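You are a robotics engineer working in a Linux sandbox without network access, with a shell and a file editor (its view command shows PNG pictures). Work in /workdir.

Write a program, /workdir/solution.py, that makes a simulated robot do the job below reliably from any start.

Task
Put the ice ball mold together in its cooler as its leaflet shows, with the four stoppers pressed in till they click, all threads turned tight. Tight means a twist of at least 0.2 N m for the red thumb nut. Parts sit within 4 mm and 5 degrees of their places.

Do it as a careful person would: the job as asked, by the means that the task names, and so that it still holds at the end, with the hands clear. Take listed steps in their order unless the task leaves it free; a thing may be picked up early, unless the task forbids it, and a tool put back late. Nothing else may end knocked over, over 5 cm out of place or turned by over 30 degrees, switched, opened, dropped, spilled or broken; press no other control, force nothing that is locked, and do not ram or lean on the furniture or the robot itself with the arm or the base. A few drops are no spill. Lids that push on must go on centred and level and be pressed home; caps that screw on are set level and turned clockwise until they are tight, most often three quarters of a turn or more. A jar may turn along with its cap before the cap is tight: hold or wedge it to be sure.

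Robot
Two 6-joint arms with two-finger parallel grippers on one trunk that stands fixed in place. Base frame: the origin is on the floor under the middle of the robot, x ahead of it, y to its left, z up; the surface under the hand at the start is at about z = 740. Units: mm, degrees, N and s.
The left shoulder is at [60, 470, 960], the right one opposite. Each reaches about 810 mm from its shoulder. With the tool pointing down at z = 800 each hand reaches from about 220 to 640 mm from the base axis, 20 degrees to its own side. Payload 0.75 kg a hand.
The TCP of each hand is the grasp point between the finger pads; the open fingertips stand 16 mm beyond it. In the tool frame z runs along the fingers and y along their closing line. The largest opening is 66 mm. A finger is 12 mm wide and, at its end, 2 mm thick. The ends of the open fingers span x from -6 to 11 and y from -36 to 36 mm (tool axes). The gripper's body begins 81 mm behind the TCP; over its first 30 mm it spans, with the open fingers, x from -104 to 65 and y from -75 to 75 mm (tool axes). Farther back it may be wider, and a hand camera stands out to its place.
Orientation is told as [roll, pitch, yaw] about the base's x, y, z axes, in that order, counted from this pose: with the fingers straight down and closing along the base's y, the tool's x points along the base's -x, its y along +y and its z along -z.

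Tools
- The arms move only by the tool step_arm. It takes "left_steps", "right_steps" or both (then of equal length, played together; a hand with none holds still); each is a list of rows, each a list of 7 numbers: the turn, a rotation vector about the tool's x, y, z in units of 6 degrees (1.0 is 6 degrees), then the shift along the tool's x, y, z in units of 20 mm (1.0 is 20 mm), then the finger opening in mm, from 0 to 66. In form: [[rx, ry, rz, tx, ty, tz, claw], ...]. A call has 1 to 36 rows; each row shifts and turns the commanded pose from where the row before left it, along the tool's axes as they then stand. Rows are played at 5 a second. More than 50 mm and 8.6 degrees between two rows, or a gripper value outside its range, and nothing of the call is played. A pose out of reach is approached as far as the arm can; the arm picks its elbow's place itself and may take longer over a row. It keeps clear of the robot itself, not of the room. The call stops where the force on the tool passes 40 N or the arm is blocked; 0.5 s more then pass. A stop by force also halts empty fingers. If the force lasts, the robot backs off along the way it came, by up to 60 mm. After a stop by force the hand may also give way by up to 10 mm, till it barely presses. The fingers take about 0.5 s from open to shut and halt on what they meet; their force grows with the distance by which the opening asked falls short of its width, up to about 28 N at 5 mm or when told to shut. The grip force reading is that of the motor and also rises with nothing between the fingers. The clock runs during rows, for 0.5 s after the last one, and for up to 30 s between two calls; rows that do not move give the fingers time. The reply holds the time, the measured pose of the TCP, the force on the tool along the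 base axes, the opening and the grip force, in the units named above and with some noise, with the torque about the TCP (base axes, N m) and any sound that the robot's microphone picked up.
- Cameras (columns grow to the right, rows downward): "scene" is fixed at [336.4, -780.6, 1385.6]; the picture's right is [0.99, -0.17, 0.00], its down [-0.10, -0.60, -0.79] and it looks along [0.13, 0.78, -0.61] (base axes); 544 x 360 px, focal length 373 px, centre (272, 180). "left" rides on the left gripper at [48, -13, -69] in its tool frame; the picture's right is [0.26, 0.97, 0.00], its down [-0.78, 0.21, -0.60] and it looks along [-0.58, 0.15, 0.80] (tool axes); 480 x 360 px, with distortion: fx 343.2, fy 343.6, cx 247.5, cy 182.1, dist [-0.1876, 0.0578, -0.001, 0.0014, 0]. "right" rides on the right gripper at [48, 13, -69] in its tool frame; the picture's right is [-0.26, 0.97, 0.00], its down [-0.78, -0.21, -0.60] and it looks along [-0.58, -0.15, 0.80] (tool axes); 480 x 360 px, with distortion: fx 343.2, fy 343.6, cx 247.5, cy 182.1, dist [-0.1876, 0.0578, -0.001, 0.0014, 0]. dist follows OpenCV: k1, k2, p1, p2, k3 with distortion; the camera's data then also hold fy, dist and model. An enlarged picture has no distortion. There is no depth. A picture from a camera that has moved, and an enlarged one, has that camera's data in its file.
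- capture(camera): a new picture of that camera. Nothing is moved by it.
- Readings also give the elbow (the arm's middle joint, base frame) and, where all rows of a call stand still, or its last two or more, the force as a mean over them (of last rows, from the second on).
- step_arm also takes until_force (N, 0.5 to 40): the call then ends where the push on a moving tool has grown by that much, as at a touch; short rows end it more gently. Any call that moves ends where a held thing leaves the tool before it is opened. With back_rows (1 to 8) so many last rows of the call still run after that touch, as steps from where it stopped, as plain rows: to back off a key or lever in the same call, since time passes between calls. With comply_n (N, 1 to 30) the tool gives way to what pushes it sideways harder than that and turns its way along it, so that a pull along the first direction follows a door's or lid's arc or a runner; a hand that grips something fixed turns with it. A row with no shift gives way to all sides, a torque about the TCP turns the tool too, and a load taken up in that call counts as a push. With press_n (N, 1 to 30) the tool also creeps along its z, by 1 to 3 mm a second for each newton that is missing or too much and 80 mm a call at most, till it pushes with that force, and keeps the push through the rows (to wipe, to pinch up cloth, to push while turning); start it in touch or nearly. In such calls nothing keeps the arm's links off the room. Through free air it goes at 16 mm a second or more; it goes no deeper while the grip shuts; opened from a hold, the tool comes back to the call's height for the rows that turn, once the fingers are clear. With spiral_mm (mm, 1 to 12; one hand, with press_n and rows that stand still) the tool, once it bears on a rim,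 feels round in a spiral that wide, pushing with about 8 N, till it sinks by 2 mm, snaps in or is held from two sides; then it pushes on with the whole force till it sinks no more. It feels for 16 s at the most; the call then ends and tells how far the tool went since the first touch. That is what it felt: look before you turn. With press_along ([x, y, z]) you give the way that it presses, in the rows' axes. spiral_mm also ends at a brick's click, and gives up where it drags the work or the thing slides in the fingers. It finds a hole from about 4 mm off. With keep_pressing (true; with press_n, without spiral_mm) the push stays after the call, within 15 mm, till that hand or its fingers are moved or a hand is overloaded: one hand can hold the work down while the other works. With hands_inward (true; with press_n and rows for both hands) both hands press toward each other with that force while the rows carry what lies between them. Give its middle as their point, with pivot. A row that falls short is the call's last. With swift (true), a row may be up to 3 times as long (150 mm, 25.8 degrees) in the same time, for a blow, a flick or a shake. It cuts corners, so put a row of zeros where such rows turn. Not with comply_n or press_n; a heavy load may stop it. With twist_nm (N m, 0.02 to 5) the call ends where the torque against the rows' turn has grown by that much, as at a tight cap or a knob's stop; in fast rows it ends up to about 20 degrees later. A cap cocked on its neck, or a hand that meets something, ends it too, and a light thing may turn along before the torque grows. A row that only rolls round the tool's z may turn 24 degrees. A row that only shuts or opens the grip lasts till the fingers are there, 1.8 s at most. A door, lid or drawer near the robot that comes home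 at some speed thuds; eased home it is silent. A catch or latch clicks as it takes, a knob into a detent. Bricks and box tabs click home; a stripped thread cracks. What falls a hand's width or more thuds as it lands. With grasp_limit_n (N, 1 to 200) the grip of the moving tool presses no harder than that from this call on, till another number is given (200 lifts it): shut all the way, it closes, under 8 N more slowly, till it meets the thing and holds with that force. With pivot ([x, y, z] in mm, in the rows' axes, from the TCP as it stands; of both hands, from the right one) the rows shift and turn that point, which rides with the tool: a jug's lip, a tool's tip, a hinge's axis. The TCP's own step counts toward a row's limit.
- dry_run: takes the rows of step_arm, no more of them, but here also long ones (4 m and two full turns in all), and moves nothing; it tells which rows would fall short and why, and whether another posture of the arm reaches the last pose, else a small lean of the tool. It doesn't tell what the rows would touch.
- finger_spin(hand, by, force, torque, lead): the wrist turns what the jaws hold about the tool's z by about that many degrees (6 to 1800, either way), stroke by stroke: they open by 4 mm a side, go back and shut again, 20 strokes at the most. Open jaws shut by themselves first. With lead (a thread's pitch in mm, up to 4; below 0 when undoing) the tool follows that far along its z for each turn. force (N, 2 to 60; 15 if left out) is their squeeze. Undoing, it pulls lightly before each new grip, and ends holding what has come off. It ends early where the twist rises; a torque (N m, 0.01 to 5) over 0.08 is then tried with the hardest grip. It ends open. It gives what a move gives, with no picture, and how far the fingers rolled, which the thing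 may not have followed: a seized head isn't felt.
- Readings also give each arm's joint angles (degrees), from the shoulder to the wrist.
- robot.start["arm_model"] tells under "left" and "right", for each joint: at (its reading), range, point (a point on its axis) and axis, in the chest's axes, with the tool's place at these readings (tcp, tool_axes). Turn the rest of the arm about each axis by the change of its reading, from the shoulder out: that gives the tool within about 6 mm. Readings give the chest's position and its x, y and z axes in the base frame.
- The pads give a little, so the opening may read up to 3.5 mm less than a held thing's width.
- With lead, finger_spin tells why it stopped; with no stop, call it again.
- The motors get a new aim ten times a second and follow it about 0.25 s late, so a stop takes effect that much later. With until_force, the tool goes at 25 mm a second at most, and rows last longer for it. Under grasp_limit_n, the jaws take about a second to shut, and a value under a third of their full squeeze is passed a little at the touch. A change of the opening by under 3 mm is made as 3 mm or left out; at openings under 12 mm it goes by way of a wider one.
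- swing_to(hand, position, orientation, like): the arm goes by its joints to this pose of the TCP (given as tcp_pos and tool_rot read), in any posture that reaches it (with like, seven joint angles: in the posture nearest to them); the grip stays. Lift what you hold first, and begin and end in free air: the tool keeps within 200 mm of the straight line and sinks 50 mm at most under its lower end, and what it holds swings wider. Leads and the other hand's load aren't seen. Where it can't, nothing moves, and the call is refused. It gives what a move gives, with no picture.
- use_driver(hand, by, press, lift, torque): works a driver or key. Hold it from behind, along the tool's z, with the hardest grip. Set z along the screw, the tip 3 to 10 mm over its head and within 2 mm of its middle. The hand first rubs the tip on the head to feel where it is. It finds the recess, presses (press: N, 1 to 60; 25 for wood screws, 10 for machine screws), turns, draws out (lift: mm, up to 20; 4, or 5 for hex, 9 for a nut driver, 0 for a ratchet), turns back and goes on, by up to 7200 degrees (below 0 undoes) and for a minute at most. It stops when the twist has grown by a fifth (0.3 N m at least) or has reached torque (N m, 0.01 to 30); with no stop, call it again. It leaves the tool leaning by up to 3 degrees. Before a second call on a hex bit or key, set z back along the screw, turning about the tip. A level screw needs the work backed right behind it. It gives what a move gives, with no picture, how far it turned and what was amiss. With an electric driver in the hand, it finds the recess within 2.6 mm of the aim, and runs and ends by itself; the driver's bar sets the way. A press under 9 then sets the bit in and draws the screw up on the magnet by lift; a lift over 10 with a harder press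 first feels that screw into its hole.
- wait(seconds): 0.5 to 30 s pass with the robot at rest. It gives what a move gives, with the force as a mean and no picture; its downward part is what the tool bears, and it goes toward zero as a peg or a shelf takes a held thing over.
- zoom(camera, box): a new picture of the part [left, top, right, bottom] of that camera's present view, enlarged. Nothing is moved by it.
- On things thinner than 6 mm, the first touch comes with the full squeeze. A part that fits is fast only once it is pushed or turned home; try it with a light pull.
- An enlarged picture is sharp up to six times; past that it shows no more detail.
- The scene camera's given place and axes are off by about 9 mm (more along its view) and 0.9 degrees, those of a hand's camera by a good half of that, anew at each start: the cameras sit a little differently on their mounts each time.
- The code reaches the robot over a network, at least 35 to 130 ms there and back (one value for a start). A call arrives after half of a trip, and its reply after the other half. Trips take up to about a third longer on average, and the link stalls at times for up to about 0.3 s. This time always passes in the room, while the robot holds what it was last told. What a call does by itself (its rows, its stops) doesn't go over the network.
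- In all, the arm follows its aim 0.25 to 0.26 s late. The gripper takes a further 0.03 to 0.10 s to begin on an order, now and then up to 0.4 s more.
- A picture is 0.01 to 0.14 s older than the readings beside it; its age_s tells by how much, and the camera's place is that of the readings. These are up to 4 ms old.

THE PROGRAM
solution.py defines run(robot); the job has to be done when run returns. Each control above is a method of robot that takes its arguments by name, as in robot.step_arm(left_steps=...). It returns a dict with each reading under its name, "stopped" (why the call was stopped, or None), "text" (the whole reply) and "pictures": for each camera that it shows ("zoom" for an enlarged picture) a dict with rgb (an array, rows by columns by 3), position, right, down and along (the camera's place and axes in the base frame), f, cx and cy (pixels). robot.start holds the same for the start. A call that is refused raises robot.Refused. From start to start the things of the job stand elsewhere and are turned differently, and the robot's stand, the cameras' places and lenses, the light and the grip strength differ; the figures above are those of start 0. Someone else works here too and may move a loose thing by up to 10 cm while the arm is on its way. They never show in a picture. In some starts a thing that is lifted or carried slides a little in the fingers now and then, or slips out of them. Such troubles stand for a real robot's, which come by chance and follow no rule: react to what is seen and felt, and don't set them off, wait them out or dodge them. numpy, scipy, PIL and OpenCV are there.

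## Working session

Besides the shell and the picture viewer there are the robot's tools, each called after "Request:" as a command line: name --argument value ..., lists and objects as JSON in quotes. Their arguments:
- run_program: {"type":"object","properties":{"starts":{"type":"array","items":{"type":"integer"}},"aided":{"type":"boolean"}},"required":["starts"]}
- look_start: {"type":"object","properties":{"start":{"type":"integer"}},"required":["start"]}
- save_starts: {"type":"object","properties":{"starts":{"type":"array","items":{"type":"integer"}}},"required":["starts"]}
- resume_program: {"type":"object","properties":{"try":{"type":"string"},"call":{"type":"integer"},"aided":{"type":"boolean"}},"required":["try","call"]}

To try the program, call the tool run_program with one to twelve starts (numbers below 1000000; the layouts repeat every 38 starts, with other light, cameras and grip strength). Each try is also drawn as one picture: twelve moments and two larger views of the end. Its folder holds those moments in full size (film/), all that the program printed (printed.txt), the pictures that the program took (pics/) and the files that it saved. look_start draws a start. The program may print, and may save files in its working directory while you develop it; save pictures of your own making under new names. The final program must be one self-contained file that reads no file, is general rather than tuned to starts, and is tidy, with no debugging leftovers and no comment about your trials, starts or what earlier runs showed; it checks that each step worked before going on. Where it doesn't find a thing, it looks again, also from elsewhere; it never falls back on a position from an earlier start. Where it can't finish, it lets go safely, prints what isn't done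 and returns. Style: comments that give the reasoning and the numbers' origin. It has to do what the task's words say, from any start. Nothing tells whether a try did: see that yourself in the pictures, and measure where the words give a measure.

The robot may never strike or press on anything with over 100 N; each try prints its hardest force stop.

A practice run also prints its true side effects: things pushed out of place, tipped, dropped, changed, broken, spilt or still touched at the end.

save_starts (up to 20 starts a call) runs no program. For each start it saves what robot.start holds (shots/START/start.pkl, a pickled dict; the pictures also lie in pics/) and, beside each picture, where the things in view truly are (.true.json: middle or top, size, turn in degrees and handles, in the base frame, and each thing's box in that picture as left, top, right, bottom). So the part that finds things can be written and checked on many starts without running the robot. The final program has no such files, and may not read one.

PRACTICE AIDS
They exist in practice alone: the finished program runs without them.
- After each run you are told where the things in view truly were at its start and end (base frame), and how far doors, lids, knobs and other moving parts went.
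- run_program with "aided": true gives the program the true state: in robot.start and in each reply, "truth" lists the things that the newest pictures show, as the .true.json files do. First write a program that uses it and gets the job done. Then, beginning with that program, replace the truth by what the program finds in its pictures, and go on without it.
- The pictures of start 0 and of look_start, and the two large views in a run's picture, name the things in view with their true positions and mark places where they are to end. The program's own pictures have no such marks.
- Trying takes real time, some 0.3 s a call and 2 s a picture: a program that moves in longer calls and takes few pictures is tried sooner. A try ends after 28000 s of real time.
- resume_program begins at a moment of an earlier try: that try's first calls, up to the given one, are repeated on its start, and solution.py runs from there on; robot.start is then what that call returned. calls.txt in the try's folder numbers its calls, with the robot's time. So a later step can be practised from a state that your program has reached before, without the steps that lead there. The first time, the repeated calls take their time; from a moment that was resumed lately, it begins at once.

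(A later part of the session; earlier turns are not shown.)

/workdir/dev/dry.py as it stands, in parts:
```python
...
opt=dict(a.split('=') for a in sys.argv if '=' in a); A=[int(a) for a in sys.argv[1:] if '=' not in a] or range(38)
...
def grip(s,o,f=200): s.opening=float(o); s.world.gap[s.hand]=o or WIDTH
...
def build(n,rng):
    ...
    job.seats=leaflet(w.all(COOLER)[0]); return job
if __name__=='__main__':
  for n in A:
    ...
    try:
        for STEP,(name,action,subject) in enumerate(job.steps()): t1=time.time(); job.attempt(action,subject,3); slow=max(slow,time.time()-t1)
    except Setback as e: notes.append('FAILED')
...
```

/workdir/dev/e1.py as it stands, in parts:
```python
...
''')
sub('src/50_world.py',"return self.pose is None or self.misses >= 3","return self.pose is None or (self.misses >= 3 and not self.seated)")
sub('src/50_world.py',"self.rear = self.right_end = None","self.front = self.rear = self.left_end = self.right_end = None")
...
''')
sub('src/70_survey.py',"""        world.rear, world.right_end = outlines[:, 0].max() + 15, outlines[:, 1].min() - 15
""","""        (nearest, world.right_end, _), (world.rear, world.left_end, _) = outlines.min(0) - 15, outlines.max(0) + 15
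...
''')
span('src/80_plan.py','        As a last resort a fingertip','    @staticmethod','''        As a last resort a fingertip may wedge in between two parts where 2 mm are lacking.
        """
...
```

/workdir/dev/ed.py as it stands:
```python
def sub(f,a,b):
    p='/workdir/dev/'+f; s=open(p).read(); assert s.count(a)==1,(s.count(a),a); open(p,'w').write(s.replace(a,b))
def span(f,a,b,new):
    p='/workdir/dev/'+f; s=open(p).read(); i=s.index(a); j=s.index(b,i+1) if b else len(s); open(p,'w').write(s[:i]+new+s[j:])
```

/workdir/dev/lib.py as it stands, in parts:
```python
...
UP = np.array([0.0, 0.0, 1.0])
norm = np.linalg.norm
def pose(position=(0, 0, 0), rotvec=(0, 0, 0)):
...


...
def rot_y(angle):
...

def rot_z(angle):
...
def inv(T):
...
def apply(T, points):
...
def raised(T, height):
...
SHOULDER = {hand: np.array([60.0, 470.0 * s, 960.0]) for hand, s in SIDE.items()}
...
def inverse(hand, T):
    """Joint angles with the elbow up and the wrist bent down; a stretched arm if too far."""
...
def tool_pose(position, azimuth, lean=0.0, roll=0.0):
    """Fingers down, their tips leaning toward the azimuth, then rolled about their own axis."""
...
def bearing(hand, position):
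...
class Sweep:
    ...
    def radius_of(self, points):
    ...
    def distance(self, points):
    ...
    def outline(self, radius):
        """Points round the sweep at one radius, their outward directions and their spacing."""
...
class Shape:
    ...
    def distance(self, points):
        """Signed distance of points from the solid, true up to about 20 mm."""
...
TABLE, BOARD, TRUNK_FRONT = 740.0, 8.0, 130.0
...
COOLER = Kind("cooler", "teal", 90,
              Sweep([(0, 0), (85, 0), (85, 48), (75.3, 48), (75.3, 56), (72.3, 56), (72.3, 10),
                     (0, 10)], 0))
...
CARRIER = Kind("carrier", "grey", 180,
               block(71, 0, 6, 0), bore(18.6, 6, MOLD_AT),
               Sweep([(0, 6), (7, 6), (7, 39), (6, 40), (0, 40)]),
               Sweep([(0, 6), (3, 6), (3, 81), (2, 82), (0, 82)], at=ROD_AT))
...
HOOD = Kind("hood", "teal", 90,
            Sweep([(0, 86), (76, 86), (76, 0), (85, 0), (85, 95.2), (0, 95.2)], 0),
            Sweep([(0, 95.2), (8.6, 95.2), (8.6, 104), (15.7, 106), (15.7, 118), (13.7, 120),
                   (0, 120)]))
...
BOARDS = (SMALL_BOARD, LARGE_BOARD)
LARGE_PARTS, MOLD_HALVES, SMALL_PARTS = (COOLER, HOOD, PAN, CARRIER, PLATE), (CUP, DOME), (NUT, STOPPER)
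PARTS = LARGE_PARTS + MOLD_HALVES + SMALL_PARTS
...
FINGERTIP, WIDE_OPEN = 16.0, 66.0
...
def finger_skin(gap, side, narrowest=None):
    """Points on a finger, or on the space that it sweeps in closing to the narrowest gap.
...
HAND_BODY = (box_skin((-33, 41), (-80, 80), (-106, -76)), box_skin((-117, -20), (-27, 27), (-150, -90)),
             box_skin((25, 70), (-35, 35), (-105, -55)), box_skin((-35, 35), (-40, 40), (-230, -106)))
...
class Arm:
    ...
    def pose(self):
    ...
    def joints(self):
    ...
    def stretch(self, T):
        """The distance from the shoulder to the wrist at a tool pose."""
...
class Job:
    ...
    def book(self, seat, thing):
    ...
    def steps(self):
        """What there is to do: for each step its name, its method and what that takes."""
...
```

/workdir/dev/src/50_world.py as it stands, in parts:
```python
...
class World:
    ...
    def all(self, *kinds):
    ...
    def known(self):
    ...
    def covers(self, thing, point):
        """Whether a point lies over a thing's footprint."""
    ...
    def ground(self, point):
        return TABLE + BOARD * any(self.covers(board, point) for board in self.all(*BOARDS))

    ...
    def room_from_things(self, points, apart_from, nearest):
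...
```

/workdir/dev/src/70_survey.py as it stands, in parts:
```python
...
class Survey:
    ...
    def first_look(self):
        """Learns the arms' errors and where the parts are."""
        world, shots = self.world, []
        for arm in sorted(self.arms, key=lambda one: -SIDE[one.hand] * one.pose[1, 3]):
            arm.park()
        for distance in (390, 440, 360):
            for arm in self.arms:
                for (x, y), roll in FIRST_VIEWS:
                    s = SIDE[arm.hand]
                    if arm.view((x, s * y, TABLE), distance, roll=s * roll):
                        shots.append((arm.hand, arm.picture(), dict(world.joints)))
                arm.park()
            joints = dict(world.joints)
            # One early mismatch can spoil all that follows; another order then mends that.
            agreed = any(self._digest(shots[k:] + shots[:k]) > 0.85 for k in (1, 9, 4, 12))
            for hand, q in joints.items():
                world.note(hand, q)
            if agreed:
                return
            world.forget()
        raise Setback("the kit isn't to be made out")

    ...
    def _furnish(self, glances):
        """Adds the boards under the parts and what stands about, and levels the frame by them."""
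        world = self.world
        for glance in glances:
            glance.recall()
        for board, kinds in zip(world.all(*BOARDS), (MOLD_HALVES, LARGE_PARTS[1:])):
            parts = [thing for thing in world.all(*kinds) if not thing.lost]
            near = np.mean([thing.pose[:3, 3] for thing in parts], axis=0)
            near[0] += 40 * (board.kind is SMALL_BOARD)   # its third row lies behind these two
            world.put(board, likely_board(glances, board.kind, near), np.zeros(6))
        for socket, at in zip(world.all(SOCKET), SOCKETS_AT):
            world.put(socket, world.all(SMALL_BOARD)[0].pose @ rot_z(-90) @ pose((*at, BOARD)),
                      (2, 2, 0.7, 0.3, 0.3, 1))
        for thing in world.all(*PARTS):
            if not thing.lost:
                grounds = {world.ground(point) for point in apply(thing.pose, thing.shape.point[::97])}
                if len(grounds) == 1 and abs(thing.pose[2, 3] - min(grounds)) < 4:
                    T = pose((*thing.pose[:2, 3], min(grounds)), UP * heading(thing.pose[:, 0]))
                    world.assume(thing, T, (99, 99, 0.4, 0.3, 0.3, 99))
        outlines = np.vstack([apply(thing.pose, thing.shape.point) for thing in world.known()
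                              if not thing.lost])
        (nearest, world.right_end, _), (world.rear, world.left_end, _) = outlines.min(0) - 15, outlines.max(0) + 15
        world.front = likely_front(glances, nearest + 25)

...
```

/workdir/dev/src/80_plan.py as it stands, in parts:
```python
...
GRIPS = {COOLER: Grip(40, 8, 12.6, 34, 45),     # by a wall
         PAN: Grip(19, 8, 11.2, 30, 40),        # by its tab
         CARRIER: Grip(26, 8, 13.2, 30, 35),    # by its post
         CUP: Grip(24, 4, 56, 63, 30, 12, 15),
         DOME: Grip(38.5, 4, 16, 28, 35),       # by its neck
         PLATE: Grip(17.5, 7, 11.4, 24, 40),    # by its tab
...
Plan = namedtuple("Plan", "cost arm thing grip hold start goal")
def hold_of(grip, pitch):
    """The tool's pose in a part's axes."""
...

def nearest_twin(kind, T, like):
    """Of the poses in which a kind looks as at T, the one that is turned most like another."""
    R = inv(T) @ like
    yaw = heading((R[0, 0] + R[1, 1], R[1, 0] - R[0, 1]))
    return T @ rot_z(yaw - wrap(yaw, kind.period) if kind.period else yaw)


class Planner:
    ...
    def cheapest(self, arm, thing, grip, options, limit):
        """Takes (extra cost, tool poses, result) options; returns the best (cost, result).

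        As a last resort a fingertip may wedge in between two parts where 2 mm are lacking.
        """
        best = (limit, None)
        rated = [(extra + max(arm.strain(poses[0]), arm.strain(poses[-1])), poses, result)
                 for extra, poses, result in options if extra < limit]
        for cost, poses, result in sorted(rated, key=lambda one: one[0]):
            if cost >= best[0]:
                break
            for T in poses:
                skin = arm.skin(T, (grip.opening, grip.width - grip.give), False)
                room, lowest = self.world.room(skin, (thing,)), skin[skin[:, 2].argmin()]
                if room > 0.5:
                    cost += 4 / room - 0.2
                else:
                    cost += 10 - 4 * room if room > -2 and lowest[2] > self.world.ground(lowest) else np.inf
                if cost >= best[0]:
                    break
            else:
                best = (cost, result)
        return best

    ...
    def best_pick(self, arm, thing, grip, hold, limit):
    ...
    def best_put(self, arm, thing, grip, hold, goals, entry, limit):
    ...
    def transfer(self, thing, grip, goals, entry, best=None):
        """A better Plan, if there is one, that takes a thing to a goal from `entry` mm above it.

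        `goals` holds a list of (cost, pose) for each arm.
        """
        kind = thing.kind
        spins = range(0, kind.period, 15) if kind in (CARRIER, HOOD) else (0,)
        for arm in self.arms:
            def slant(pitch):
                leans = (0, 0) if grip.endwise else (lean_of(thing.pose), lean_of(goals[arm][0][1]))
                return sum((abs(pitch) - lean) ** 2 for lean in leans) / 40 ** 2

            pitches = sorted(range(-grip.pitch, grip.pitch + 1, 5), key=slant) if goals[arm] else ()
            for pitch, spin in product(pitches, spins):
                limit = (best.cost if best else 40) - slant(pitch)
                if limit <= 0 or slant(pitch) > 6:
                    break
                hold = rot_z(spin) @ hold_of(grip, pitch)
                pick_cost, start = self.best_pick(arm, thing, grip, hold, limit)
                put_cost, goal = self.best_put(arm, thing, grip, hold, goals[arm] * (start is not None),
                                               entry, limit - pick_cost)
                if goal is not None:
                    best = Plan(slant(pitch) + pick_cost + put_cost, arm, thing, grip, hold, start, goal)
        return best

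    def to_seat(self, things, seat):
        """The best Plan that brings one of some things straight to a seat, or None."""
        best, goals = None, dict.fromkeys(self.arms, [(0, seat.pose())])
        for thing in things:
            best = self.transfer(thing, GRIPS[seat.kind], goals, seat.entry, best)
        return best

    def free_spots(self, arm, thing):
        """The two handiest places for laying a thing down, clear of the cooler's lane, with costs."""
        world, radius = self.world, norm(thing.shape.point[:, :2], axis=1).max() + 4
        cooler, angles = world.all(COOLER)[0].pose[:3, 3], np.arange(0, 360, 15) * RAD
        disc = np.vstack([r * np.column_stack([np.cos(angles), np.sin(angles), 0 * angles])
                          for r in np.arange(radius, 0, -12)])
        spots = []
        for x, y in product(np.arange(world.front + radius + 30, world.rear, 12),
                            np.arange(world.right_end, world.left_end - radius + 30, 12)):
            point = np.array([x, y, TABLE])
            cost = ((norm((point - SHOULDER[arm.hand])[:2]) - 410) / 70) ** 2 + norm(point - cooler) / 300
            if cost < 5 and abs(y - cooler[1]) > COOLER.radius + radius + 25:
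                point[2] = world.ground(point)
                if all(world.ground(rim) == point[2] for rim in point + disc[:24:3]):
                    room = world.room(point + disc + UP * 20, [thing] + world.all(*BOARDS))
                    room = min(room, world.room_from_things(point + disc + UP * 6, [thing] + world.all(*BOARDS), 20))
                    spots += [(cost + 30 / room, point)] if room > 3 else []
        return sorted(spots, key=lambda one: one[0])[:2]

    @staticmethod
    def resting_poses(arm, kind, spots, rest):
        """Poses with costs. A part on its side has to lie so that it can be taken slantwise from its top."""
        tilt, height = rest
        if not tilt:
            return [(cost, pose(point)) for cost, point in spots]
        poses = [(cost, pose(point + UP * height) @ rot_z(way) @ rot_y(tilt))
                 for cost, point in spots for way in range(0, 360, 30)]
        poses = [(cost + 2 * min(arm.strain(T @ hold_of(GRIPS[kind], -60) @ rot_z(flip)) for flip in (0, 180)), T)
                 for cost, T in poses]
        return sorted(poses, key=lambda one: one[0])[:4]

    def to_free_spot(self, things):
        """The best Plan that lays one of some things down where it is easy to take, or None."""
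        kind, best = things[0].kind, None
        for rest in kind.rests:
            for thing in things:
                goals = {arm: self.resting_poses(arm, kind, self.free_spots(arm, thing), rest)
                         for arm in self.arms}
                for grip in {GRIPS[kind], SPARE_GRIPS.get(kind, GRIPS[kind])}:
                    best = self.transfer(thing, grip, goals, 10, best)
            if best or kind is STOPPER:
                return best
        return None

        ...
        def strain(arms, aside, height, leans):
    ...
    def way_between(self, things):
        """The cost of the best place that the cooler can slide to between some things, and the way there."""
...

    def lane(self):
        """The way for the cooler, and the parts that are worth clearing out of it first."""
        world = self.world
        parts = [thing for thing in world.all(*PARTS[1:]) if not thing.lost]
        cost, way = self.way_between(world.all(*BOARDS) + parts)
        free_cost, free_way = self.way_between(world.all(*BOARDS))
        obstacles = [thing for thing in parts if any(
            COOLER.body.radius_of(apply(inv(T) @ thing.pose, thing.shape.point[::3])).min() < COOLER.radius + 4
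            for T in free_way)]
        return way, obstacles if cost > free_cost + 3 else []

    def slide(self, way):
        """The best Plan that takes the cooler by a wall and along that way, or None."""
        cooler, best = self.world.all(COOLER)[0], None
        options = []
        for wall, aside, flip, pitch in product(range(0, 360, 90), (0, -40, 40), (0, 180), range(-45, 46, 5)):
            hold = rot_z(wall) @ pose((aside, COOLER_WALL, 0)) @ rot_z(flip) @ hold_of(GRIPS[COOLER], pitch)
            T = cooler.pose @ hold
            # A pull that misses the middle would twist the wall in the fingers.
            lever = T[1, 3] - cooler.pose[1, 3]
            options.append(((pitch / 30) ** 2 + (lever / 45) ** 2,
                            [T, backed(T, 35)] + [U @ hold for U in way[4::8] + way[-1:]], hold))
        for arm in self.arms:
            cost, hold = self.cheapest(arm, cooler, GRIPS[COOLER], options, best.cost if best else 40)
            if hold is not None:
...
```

```bash
cd /workdir/dev; export OMP_NUM_THREADS=1 OPENBLAS_NUM_THREADS=1; cat > e3.py <<'E'
from ed import *
sub('src/80_plan.py','''def nearest_twin(''','''def crowding(room):
    """The cost of a clearance. As a last resort a fingertip may wedge in where 2 mm are lacking."""
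    return 4 / min(room, 20) - 0.2 if room > 0.5 else 10 - 4 * room if room > -2 else np.inf


@lru_cache(maxsize=None)
def holds_of(kind, grip, pitch):
    """The holds with some pitch, each with the cost of how near the part itself comes to the hand."""
    fingers = np.vstack([finger_skin(grip.opening, side, grip.width) for side in (1, -1)])
    skin = np.vstack([fingers[fingers[:, 2] <= FINGERTIP - 25], *HAND_BODY])
    spins = range(0, kind.period, 15) if kind in (CARRIER, HOOD) else (0,)
    holds = [rot_z(spin) @ hold_of(grip, pitch) for spin in spins]
    return [(crowding(kind.shape.distance(apply(hold, skin)).min()), hold) for hold in holds]


def nearest_twin(''')
span('src/80_plan.py','''        """Takes (extra cost, tool poses''','        best = (limit, None)','''        """Takes (extra cost, tool poses, result) options; returns the best (cost, result)."""
''')
span('src/80_plan.py','                if room > 0.5:\n','                if cost >= best[0]:\n                    break\n            else','''                cost += np.inf if room < 0.5 and lowest[2] < self.world.ground(lowest) else crowding(room)
''')
sub('src/80_plan.py','''        kind = thing.kind
        spins = range(0, kind.period, 15) if kind in (CARRIER, HOOD) else (0,)
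        for arm in self.arms:''','''        for arm in self.arms:''')
span('src/80_plan.py','            pitches = sorted(range(','    def to_seat(','''            holds = [(slant(pitch) + cost, hold) for pitch in range(-grip.pitch, grip.pitch + 1, 5)
                     if goals[arm] and slant(pitch) < 6 for cost, hold in holds_of(thing.kind, grip, pitch)]
            for cost, hold in sorted(holds, key=lambda one: one[0]):
                limit = (best.cost if best else 40) - cost
                if limit <= 0:
                    break
                pick_cost, start = self.best_pick(arm, thing, grip, hold, limit)
                put_cost, goal = self.best_put(arm, thing, grip, hold, goals[arm] * (start is not None),
                                               entry, limit - pick_cost)
                if goal is not None:
                    best = Plan(cost + pick_cost + put_cost, arm, thing, grip, hold, start, goal)
        return best

''')
sub('src/80_plan.py',"[(0, seat.pose())])","[(0, raised(seat.pose(), seat.stop / 2))])")
span('src/80_plan.py','    def free_spots(','    def to_free_spot(','''    def free_spots(self, arm, thing):
        """The three handiest upright poses for laying a thing down, clear of the cooler's lane, with costs."""
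        world, kind, cooler = self.world, thing.kind, self.world.all(COOLER)[0].pose[:3, 3]
        # Small parts get room to lie any way round, and to roll a little.
        outer = kind.radius + (16 if kind in SMALL_PARTS else 3)
        rings = [kind.body.outline(radius)[0][::3] for radius in np.arange(outer, 4, -12)]
        ignored, options, spots = [thing] + world.all(*BOARDS), [], []
        for yaw in (0, 90) if kind.period else (0,):
            half_x, half_y, _ = apply(rot_z(yaw), rings[0]).max(axis=0)
            for x, y in product(np.arange(world.front + max(half_x, 60), world.rear, 10),
                                np.arange(world.right_end, world.left_end - half_y + 30, 10)):
                point = np.array([x, y, TABLE])
                cost = ((norm((point - SHOULDER[arm.hand])[:2]) - 450) / 90) ** 2 + norm(point - cooler) / 300
                if cost < 5 and abs(y - cooler[1]) > COOLER.radius + half_y + 25:
                    options.append((cost, x, y, yaw))
        for cost, x, y, yaw in sorted(options):
            if len(spots) > 2 and cost + 1.5 > spots[2][0]:
                break
            T = pose((x, y, world.ground((x, y, TABLE))), UP * yaw)
            area = apply(T, np.vstack(rings))
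            if (world.ground(area) == T[2, 3]).all():
                room = world.room_from_things(area + UP * 6, ignored, world.room(area + UP * 20, ignored))
                if room > 3:
                    spots = sorted(spots + [(cost + 30 / room, T)], key=lambda one: one[0])
        return spots[:3]

    @staticmethod
    def resting_poses(arm, kind, spots, rest):
        """Poses with costs. A part on its side has to lie so that it can be taken slantwise from its top."""
        tilt, height = rest
        if not tilt:
            return spots
        poses = [(cost, raised(T, height) @ rot_z(way) @ rot_y(tilt) @ pose(-kind.shape.middle))
                 for cost, T in spots for way in range(0, 360, 30)]
        poses = [(cost + 2 * min(arm.strain(T @ hold_of(GRIPS[kind], 60) @ rot_z(flip)) for flip in (0, 180)), T)
                 for cost, T in poses]
        return sorted(poses, key=lambda one: one[0])[:4]

''')
span('src/80_plan.py','    def lane(self):','    def slide(','''    def lane(self):
        """The way for the cooler, and the parts that are worth clearing out of it first."""
        world = self.world
        parts = [thing for thing in world.known() if thing.kind in PARTS[1:]]
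        cost, way = self.way_between(world.all(*BOARDS) + parts)
        free_cost, free_way = self.way_between(world.all(*BOARDS))
        obstacles = [thing for thing in parts if any(
            COOLER.body.radius_of(apply(inv(T) @ thing.pose, thing.shape.point[::3])).min() < COOLER.radius + 4
            for T in free_way)]
        return way, obstacles if cost > free_cost + 3 else []

''')
sub('src/50_world.py',"return TABLE + BOARD * any(self.covers(board, point) for board in self.all(*BOARDS))","return TABLE + BOARD * np.any([self.covers(board, point) for board in self.all(*BOARDS)], axis=0)")
sub('src/70_survey.py',"grounds = {world.ground(point) for point in apply(thing.pose, thing.shape.point[::97])}","grounds = set(world.ground(apply(thing.pose, thing.shape.point)))")
E
python3 e3.py && sh build.sh xc.py; (python3 dry.py 2 6 12 0 v=1 > d0.txt 2>&1 &) ; timeout 560 python3 dry.py 13 25 31 3 v=1 | grep -vE "^plan (cup|dome) left [012]\.|nut"; sleep 20; cat d0.txt | grep -vE "^plan (cup|dome) left [012]\.|nut"
```

```text
plan water pan right 6.2 [ 479. -120.  748.] 0 lean 30 30 to [424.    83.25 750.  ] False
plan carrier right 9.0 [ 643. -118.  748.] 0 lean 35 35 to [ 477. -113.  748.] False
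plan carrier right 3.7 [ 477. -113.  748.] 0 lean 25 25 to [424.    83.25 780.  ] False
plan clamp plate right 3.3 [ 441. -298.  748.] 0 lean 5 5 to [ 453. -193.  748.] False
plan clamp plate right 4.0 [ 453. -193.  748.] 0 lean 30 30 to [424.    83.25 841.  ] False
plan stopper left 1.8 [635.  324.5 750. ] 0 lean 10 10 to [458.    49.25 848.  ] False
plan stopper left 1.7 [635.  368.  749.5] 0 lean 5 5 to [390.    49.25 848.  ] False
plan stopper left 3.5 [595.41 521.64 748.  ] 90 lean 0 0 to [457.25 256.96 756.  ] True
plan stopper left 3.6 [457.25 256.96 756.  ] 90 lean 0 0 to [457.25 256.96 756.  ] True
plan stopper left 3.6 [457.25 256.96 756.  ] 90 lean 0 0 to [457.25 256.96 756.  ] True
plan stopper left 3.6 [457.25 256.96 756.  ] 90 lean 0 0 to [457.25 256.96 756.  ] True
SETBACK no hand can bring a stopper to its place
plan stopper left 3.6 [457.25 256.96 756.  ] 90 lean 0 0 to [457.25 256.96 756.  ] True
plan stopper left 3.6 [457.25 256.96 756.  ] 90 lean 0 0 to [457.25 256.96 756.  ] True
plan stopper left 3.6 [457.25 256.96 756.  ] 90 lean 0 0 to [457.25 256.96 756.  ] True
plan stopper left 3.6 [457.25 256.96 756.  ] 90 lean 0 0 to [457.25 256.96 756.  ] True
SETBACK no hand can bring a stopper to its place
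plan stopper left 3.6 [457.25 256.96 756.  ] 90 lean 0 0 to [457.25 256.96 756.  ] True
plan stopper left 3.6 [457.25 256.96 756.  ] 90 lean 0 0 to [457.25 256.96 756.  ] True
plan stopper left 3.6 [457.25 256.96 756.  ] 90 lean 0 0 to [457.25 256.96 756.  ] True
plan stopper left 3.6 [457.25 256.96 756.  ] 90 lean 0 0 to [457.25 256.96 756.  ] True
SETBACK no hand can bring a stopper to its place
13 coo^1 @423,83(-4) pan6 car^9 car4 pla^3 pla4 sto^4 sto^4 sto^4 sto^4 sto^4 sto^4 sto^4 sto^4 sto^4 sto^4 sto^4 sto^4 | 20:no hand can bring a stopper to its place FAILED | 3 42s
plan water pan left 3.7 [431. -70. 748.] 0 lean 25 25 to [382. 109. 750.] False
plan carrier right 6.0 [595. -70. 748.] 0 lean 35 35 to [382. 109. 780.] False
plan clamp plate right 3.5 [ 372. -252.  748.] 0 lean 35 35 to [382. 109. 841.] False
plan stopper left 1.3 [574.8  379.79 750.  ] 0 lean 0 0 to [416.  75. 848.] False
plan stopper left 7.6 [579.6  281.75 756.  ] 90 lean 40 50 to [348.  75. 848.] False
plan stopper left 3.7 [583.88 360.26 756.  ] 90 lean 0 0 to [451.5 277.  756. ] True
SETBACK the left arm finds no clear way
plan stopper left 3.7 [583.88 360.26 756.  ] 90 lean 0 0 to [451.5 277.  756. ] True
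SETBACK the left arm finds no clear way
plan stopper left 3.7 [583.88 360.26 756.  ] 90 lean 0 0 to [451.5 277.  756. ] True
SETBACK the left arm finds no clear way
25 coo^0 @381,109(+3) pan4 car6 pla3 sto8 sto^4 sto^4 sto^4 | 19:touch-6 19:touch-5 19:touch-11 19:touch-15 19:touch-16 20:the left arm finds no clear way FAILED | 2 22s
plan water pan right 4.3 [394. -41. 748.] 0 lean 0 0 to [427. -85. 748.] False
plan water pan right 4.3 [427. -85. 748.] 0 lean 30 30 to [382. 109. 750.] False
plan carrier right 6.1 [587. -75. 748.] 0 lean 35 35 to [382. 109. 780.] False
plan clamp plate right 4.6 [ 403. -265.  748.] 0 lean 35 35 to [382. 109. 841.] False
plan stopper left 1.3 [585.  374.5 750. ] 0 lean 0 0 to [416.  75. 848.] False
plan stopper left 1.4 [585.  460.  749.5] 0 lean 0 0 to [348.  75. 848.] False
plan stopper left 1.4 [585.  418.  749.5] 0 lean 0 0 to [416. 143. 848.] False
plan stopper left 3.9 [627.56 535.57 748.  ] 90 lean 5 5 to [461.5 285.  756. ] True
plan stopper left 6.9 [461.5 285.  756. ] 90 lean 35 55 to [348. 143. 848.] False
plan hood right 3.5 [ 575. -265.  748.] 0 lean 35 35 to [382.  109.  789.5] False
31 pan4 coo^0 @382,109(+4) pan4 car6 pla5 sto^4 sto7 hoo4 |  | 2 24s
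plan water pan right 0.6 [ 434. -266.  748.] 0 lean 0 0 to [382.  -42.5 750. ] False
plan carrier right 0.8 [ 598. -267.  748.] 0 lean 5 5 to [382.  -42.5 780. ] False
plan clamp plate right 0.4 [ 378. -440.  748.] 0 lean 0 0 to [382.  -42.5 841. ] False
plan stopper left 3.6 [585.  174.5 750. ] 0 lean 25 25 to [416.  -76.5 848. ] False
plan stopper left 8.5 [556.05 247.54 756.  ] 90 lean 45 45 to [348.  -76.5 848. ] False
plan stopper left 3.7 [560.13 364.11 748.  ] 90 lean 0 0 to [343.04 122.75 748.  ] True
plan stopper left 3.8 [343.04 122.75 748.  ] 90 lean 0 0 to [343.04 122.75 748.  ] True
plan stopper left 3.8 [343.04 122.75 748.  ] 90 lean 0 0 to [343.04 122.75 748.  ] True
plan stopper left 3.8 [343.04 122.75 748.  ] 90 lean 0 0 to [343.04 122.75 748.  ] True
SETBACK no hand can bring a stopper to its place
plan stopper left 3.8 [343.04 122.75 748.  ] 90 lean 0 0 to [343.04 122.75 748.  ] True
plan stopper left 3.8 [343.04 122.75 748.  ] 90 lean 0 0 to [343.04 122.75 748.  ] True
plan stopper left 3.8 [343.04 122.75 748.  ] 90 lean 0 0 to [343.04 122.75 748.  ] True
plan stopper left 3.8 [343.04 122.75 748.  ] 90 lean 0 0 to [343.04 122.75 748.  ] True
SETBACK no hand can bring a stopper to its place
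plan stopper left 3.8 [343.04 122.75 748.  ] 90 lean 0 0 to [343.04 122.75 748.  ] True
plan stopper left 3.8 [343.04 122.75 748.  ] 90 lean 0 0 to [343.04 122.75 748.  ] True
plan stopper left 3.8 [343.04 122.75 748.  ] 90 lean 0 0 to [343.04 122.75 748.  ] True
plan stopper left 3.8 [343.04 122.75 748.  ] 90 lean 0 0 to [343.04 122.75 748.  ] True
SETBACK no hand can bring a stopper to its place
plan water pan right 1.6 [ 473. -175.  748.] 0 lean 15 15 to [434.   9. 750.] False
plan carrier right 2.0 [ 637. -175.  748.] 0 lean 25 25 to [434.   9. 780.] False
plan clamp plate right 2.9 [ 447. -328.  748.] 0 lean 15 15 to [434.   9. 841.] False
plan stopper left 3.1 [635.  274.5 750. ] 0 lean 25 25 to [468. -25. 848.] False
plan stopper left 8.7 [621.45 358.03 756.  ] 90 lean 30 60 to [400. -25. 848.] False
plan stopper left 4.1 [600.48 276.58 756.  ] 90 lean 5 10 to [391.5 155.  748. ] True
plan stopper left 4.2 [391.5 155.  748. ] 90 lean 10 10 to [391.5 155.  748. ] True
plan stopper left 4.2 [391.5 155.  748. ] 90 lean 10 10 to [391.5 155.  748. ] True
plan stopper left 4.2 [391.5 155.  748. ] 90 lean 10 10 to [391.5 155.  748. ] True
SETBACK no hand can bring a stopper to its place
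plan stopper left 4.2 [391.5 155.  748. ] 90 lean 10 10 to [391.5 155.  748. ] True
plan stopper left 4.2 [391.5 155.  748. ] 90 lean 10 10 to [391.5 155.  748. ] True
plan stopper left 4.2 [391.5 155.  748. ] 90 lean 10 10 to [391.5 155.  748. ] True
plan stopper left 4.2 [391.5 155.  748. ] 90 lean 10 10 to [391.5 155.  748. ] True
SETBACK no hand can bring a stopper to its place
plan stopper left 4.2 [391.5 155.  748. ] 90 lean 10 10 to [391.5 155.  748. ] True
plan stopper left 4.2 [391.5 155.  748. ] 90 lean 10 10 to [391.5 155.  748. ] True
plan stopper left 4.2 [391.5 155.  748. ] 90 lean 10 10 to [391.5 155.  748. ] True
plan stopper left 4.2 [391.5 155.  748. ] 90 lean 10 10 to [391.5 155.  748. ] True
SETBACK no hand can bring a stopper to its place
2 coo^0 @434,9(+6) pla3 sto3 sto9 sto^4 sto^4 sto^4 sto^4 sto^4 sto^4 sto^4 sto^4 sto^4 sto^4 sto^4 sto^4 | 20:no hand can bring a stopper to its place FAILED | 3 40s
plan water pan right 2.8 [ 434. -102.  748.] 0 lean 20 20 to [384.   77.3 750. ] False
plan carrier right 2.9 [ 598. -105.  748.] 0 lean 25 25 to [384.   77.3 780. ] False
plan clamp plate right 2.5 [ 392. -286.  748.] 0 lean 25 25 to [384.   77.3 841. ] False
plan stopper left 1.5 [585.  324.5 750. ] 0 lean 5 5 to [418.   43.3 848. ] False
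plan stopper left 1.4 [585.  410.  749.5] 0 lean 0 0 to [350.   43.3 848. ] False
plan stopper left 1.4 [585.  368.  749.5] 0 lean 0 0 to [418.  111.3 848. ] False
plan stopper left 9.7 [567.17 452.73 756.  ] 90 lean 25 65 to [350.  111.3 848. ] False
SETBACK the left arm finds no clear way
SETBACK no hand gets at the stopper
SETBACK no hand gets at the stopper
6 coo^0 @384,77(+6) pan3 car3 pla3 sto10 | 21:the left arm finds no clear way 21:no hand gets at the stopper FAILED | 3 24s
plan water pan right 2.8 [ 405. -115.  748.] 0 lean 20 20 to [384.    82.04 750.  ] False
plan carrier right 3.1 [ 569. -111.  748.] 0 lean 25 25 to [384.    82.04 780.  ] False
plan clamp plate right 3.5 [ 390. -306.  748.] 0 lean 25 25 to [384.    82.04 841.  ] False
plan stopper left 1.4 [574.26 318.74 750.  ] 0 lean 0 0 to [418.    48.04 848.  ] False
plan stopper left 7.5 [540.72 362.33 756.  ] 90 lean 40 50 to [350.    48.04 848.  ] False
plan stopper left 7.6 [556.06 443.5  756.  ] 90 lean 45 45 to [418.   116.04 848.  ] False
plan stopper left 3.7 [557.14 430.78 756.  ] 90 lean 0 0 to [437.25 246.96 756.  ] True
plan stopper left 3.5 [437.25 246.96 756.  ] 90 lean 0 0 to [437.25 246.96 756.  ] True
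plan stopper left 3.5 [437.25 246.96 756.  ] 90 lean 0 0 to [437.25 246.96 756.  ] True
plan stopper left 3.5 [437.25 246.96 756.  ] 90 lean 0 0 to [437.25 246.96 756.  ] True
SETBACK no hand can bring a stopper to its place
plan stopper left 3.5 [437.25 246.96 756.  ] 90 lean 0 0 to [437.25 246.96 756.  ] True
plan stopper left 3.5 [437.25 246.96 756.  ] 90 lean 0 0 to [437.25 246.96 756.  ] True
plan stopper left 3.5 [437.25 246.96 756.  ] 90 lean 0 0 to [437.25 246.96 756.  ] True
plan stopper left 3.5 [437.25 246.96 756.  ] 90 lean 0 0 to [437.25 246.96 756.  ] True
SETBACK no hand can bring a stopper to its place
plan stopper left 3.5 [437.25 246.96 756.  ] 90 lean 0 0 to [437.25 246.96 756.  ] True
plan stopper left 3.5 [437.25 246.96 756.  ] 90 lean 0 0 to [437.25 246.96 756.  ] True
plan stopper left 3.5 [437.25 246.96 756.  ] 90 lean 0 0 to [437.25 246.96 756.  ] True
plan stopper left 3.5 [437.25 246.96 756.  ] 90 lean 0 0 to [437.25 246.96 756.  ] True
SETBACK no hand can bring a stopper to its place
12 coo^0 @383,82(+5) pan3 car3 pla3 sto8 sto8 sto^4 sto^4 sto^4 sto^4 sto^4 sto^4 sto^4 sto^4 sto^4 sto^4 sto^4 sto^4 | 21:no hand can bring a stopper to its place FAILED | 2 30s
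plan water pan right 0.8 [ 373. -158.  748.] 0 lean 5 5 to [343.    21.67 750.  ] False
plan carrier right 0.8 [ 537. -159.  748.] 0 lean 5 5 to [343.    21.67 780.  ] False
plan clamp plate right 0.7 [ 351. -348.  748.] 0 lean 5 5 to [343.    21.67 841.  ] False
plan stopper left 1.8 [513.26 270.74 750.  ] 0 lean 10 10 to [377.   -12.33 848.  ] False
plan stopper left 1.4 [515.  315.  749.5] 0 lean 0 0 to [309.   -12.33 848.  ] False
plan stopper left 16.5 [534.5  444.72 748.  ] 90 lean 5 5 to [393.04 192.75 756.  ] False
plan stopper left 7.8 [393.04 192.75 756.  ] 90 lean 35 55 to [377.    55.67 848.  ] False
SETBACK no hand gets at the stopper
SETBACK no hand gets at the stopper
SETBACK no hand gets at the stopper
0 coo^0 @343,21(+15) sto^16 sto8 | 21:no hand gets at the stopper FAILED | 3 23s
```

```bash
cd /workdir/dev; export OMP_NUM_THREADS=1 OPENBLAS_NUM_THREADS=1; python3 - <<'E'
from ed import *
sub('dry.py',"if __name__=='__main__':","""def forward_to(job,k):
    w=job.world; way=job.planner.way_between(w.all(*BOARDS))[1]; c=w.all(COOLER)[0]; c.pose=job.workplace=nearest_twin(COOLER,way[-1],rot_z(90))
    for s in job.seats[1:k]:
        t=next(t for t in w.all(s.kind) if not t.seated); t.pose=s.pose(); job.book(s,t)
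    for a in job.arms: a.world.joints[a.hand]=inverse(a.hand,tool_pose((330, 480 * SIDE[a.hand], TABLE + 280), 0))
if __name__=='__main__':""")
sub('dry.py',"        for STEP,(name,action,subject) in enumerate(job.steps()): t1","        if opt.get('st'): forward_to(job,14)\n        for STEP,(name,action,subject) in enumerate(job.steps()):\n          if not opt.get('st') or 'setting a stopper' in name: t1")
E
cat > t20.py <<'E'
from dry import *
import dry
def strain(self,T):
    if self.stretch(T)>LONGEST_REACH: return 'F'
    q=inverse(self.hand,T)
    if (q < JOINT_LOW + 5).any() or (q > JOINT_HIGH - 5).any(): return 'J'
    if q[4]<20: return 's'
    return '+' if abs(q[3])<85 else '1' if abs(q[3])<110 else '2' if abs(q[3])<135 else '3'
for n in A:
    dry.costs=[]; job=build(n,np.random.default_rng(n)); forward_to(job,18); w=job.world; print(n,job.workplace[:2,3])
    for s in job.seats[14:18]: s.thing.pose=raised(s.thing.pose,1.3)
    for s in job.seats[14:18]:
        print(' seat',s.pose()[:2,3])
        for pitch in (45,55,65):
            row=[]
            for arm in job.arms[::-1]:
              for sg in (1,-1):
                hold=hold_of(GRIPS[STOPPER],sg*pitch); o=''
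                for az in range(-180,180,15):
                    T=pose(s.pose()[:3,3]+UP*2)@rot_z(bearing(arm.hand,s.pose()[:3,3])+az+180*(sg<0))@hold; c=strain(arm,T)
                    o+='.' if c in 'FJs' else c if w.room(arm.skin(T,(24,11),False),(s.thing,))>1 else 'x'
                row.append(o)
            print('   ',pitch,' | '.join(row))
E
python3 t20.py 13 3 12 0
```

```text
13 [424.    83.25]
 seat [458.    49.25]
    45 .......++++...++++...... | .......++++...++++...... | ........++++.++++....... | ........++++.++++.......
    55 .......++xx...1+++...... | .......+++x...1+x+...... | ........+++...+++....... | ........+x+...+++.......
    65 .......xxxxx.xxxxx...... | .......xxxxx.xxxxx...... | ........xxxx.21++....... | ........xxxx.xxx+.......
 seat [390.    49.25]
    45 .....xxxx++...++++++.... | .....++++++...++++++.... | ........++++.++++....... | .......++++...++++......
    55 ......xxxxx2.21++++..... | ......+++x12.21++++..... | ........+++...+++....... | ........+++...+++.......
    65 ......xxxxxx.321+++..... | ......xxxxxx.321+++..... | ........++12.21++....... | ........++12.2xxx.......
 seat [458.   117.25]
    45 .....++++++...+++xxx.... | .....++++++...++++++.... | ..........xxx++......... | ..........++.++.........
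    55 ......++++12.21+xxx..... | ......++++12.2x++++..... | ..........xx.xx......... | ..........++.x+.........
    65 ......+++123.xxxxxx..... | ......+++xxx.xxxxxx..... | ..........x...x......... | ..........x...x.........
 seat [390.   117.25]
    45 ....+++++++...+++++++... | ....+++++++...+++++++... | .........+++++++........ | .........+++.+++........
    55 ....++++++12.21++++++... | ....x+++++12.21++++++... | .........++...xx........ | .........++...+x........
    65 .....x+++123.321+++x.... | .....xxxxx23.321+++x.... | .........+12.xxx........ | .........+12.xxx........
3 [382.  -42.5]
 seat [416.  -76.5]
    45 ........++++.xx++....... | ........++++.++++....... | .....xxx+++...++++++.... | .....++++++...++++++....
    55 ........++x...x++....... | ........+++...+++....... | ......xx++12.21++++..... | ......++++x2.21++++.....
    65 ........xxxx.xxxx....... | ........xxxx.xxxx....... | ......xxxxxx.321+++..... | ......xxxxxx.xxx+++.....
 seat [348.  -76.5]
    45 ........x+++.++++....... | ........+++...+++....... | ....+++++++...+++++++... | ....+++++++...+++++++...
    55 ........xxx...+xx....... | ........+x+...+xx....... | ....++++xx12.21++++++... | .....++xxxx2.21+++++....
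    65 ........xxxx.2xxx....... | ........xxxx.2xxx....... | .....x+xxxx3.321++xx.... | .....x+xxxx3.3xxxxxx....
 seat [416.   -8.5]
    45 .......++++...+++x...... | .......++++...++++...... | .......+++x...++++...... | .......++++...++++......
    55 .......++++...+++x...... | .......++++...+x++...... | .......+++x...xx++...... | .......+x+1...x+++......
    65 .......++113.xxxxx...... | .......++xxx.xxxxx...... | .......xxxxx.xxxxx...... | .......xxxxx.xxxxx......
 seat [348.   -8.5]
    45 ......+++++...+++++..... | ......+++++...+++++..... | ......+++++...++xxx..... | ......+++++...+++++.....
    55 ......++++1...1xxx+..... | ......++++12.21xxx+..... | ......+xxx12.2xxxxx..... | ......+xxx12.21x+++.....
    65 .......x+113.3xxxx...... | .......xxxx3.3xxxx...... | ......xxxxx3.xxxxxx..... | ......xxxxx3.xxxxxx.....
12 [384.    82.04]
 seat [418.    48.04]
    45 ......+++++...+++++..... | ......+++++...+++++..... | ........++++.++++....... | ........++++.++++.......
    55 ......+++xx...x++++..... | ......++++x2.21+x++..... | ........+++...+++....... | ........+x+...+++.......
    65 ......+xxxxx.xxxxxx..... | .......xxxxx.xxxxx...... | ........xxxx.21++....... | ........xxxx.xxx+.......
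 seat [350.    48.04]
    45 .....+xxx++...++++++.... | .....++++++...++++++.... | .......++++...++++...... | .......++++...++++......
    55 .....xxxxxx2.21xx+++.... | .....++++x12.21xxx++.... | .......x+x+...++++...... | .......xxx+...++++......
    65 ......xxxxxx.3xxxx+..... | ......xxxxxx.3xxxx+..... | .......xxxx3.311+x...... | .......xxxx3.3xxxx......
 seat [418.   116.04]
    45 ....+++++++...+++xxx+... | ....+++++++...+++++++... | .........+xxx+++........ | .........+++.+++........
    55 .....+++++12.21++xxx.... | .....+++++12.2x+++++.... | .........+x...x+........ | .........++...++........
    65 .....++++123.xxxxxxx.... | .....++++xxx.xxxxxxx.... | .........xxx.xxx........ | .........xxx.xxx........
 seat [350.   116.04]
    45 ...++++++++...++++++++.. | ...++++++++...++++++++.. | ........++++.+++x....... | ........++++.++++.......
    55 ....++++++12.21xx++++... | ....x+++++12.2xxx++++... | ........+++...xxx....... | ........xx+...+x+.......
    65 ....xxx++123.3xxxx+xx... | ....xxxxxxx3.3xxxx+xx... | ........xx1x.xxxx....... | ........xx1x.xxxx.......
0 [343.    20.84]
 seat [377.   -13.16]
    45 .......++++...x+++...... | .......++++...++++...... | ......x++++...+++++..... | ......+++++...+++++.....
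    55 .......+++x...x+++...... | .......+++1...1++x...... | ......xx++1...1++++..... | ......+++x12.21++++.....
    65 .......+xxxx.xxxxx...... | .......xxxxx.xxxxx...... | .......xxxxx.311++...... | .......xxxxx.xxx++......
 seat [309.   -13.16]
    45 ......xxx++...xxxxx..... | ......+++++...xxxxx..... | .....+xxxxx...++++++.... | .....+xxxxx...++++++....
    55 ......xxxxx2.2xxxxx..... | ......+++x12.2xxxxx..... | .....xxxxxxx.21+++++.... | .....xxxxxxx.21++++x....
    65 ......xxxxxx.xxxxxx..... | ......xxxxxx.xxxxxx..... | ......xxxxxx.321++x..... | ......xxxxxx.3xxxxx.....
 seat [377.    54.84]
    45 .....++++++...+++xxx.... | .....++++++...++++++.... | .......+++xx.+++++...... | .......++++...++++......
    55 .....+++++12.21++xxx.... | .....+++++12.21x++++.... | .......+++x...x+++...... | .......x+++...++++......
    65 ......+++123.xxxxxx..... | ......+++xxx.xxxxxx..... | ........xxxx.xxxx....... | ........xxxx.xxxx.......
 seat [309.    54.84]
    45 ....+++++++...xxxxx++... | ....+++++++...xxxxx++... | .......xxxx...++xx...... | .......xxxx...++++......
    55 ....++++++12.xxxxxxx+... | ....+x++++12.xxxxxxx+... | .......xxxx...xxxx...... | .......xxxx...1x++......
    65 .....xxx+123.xxxxxxx.... | .....xxxxxx3.xxxxxxx.... | .......xxxxx.xxxxx...... | .......xxxxx.xxxxx......
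```

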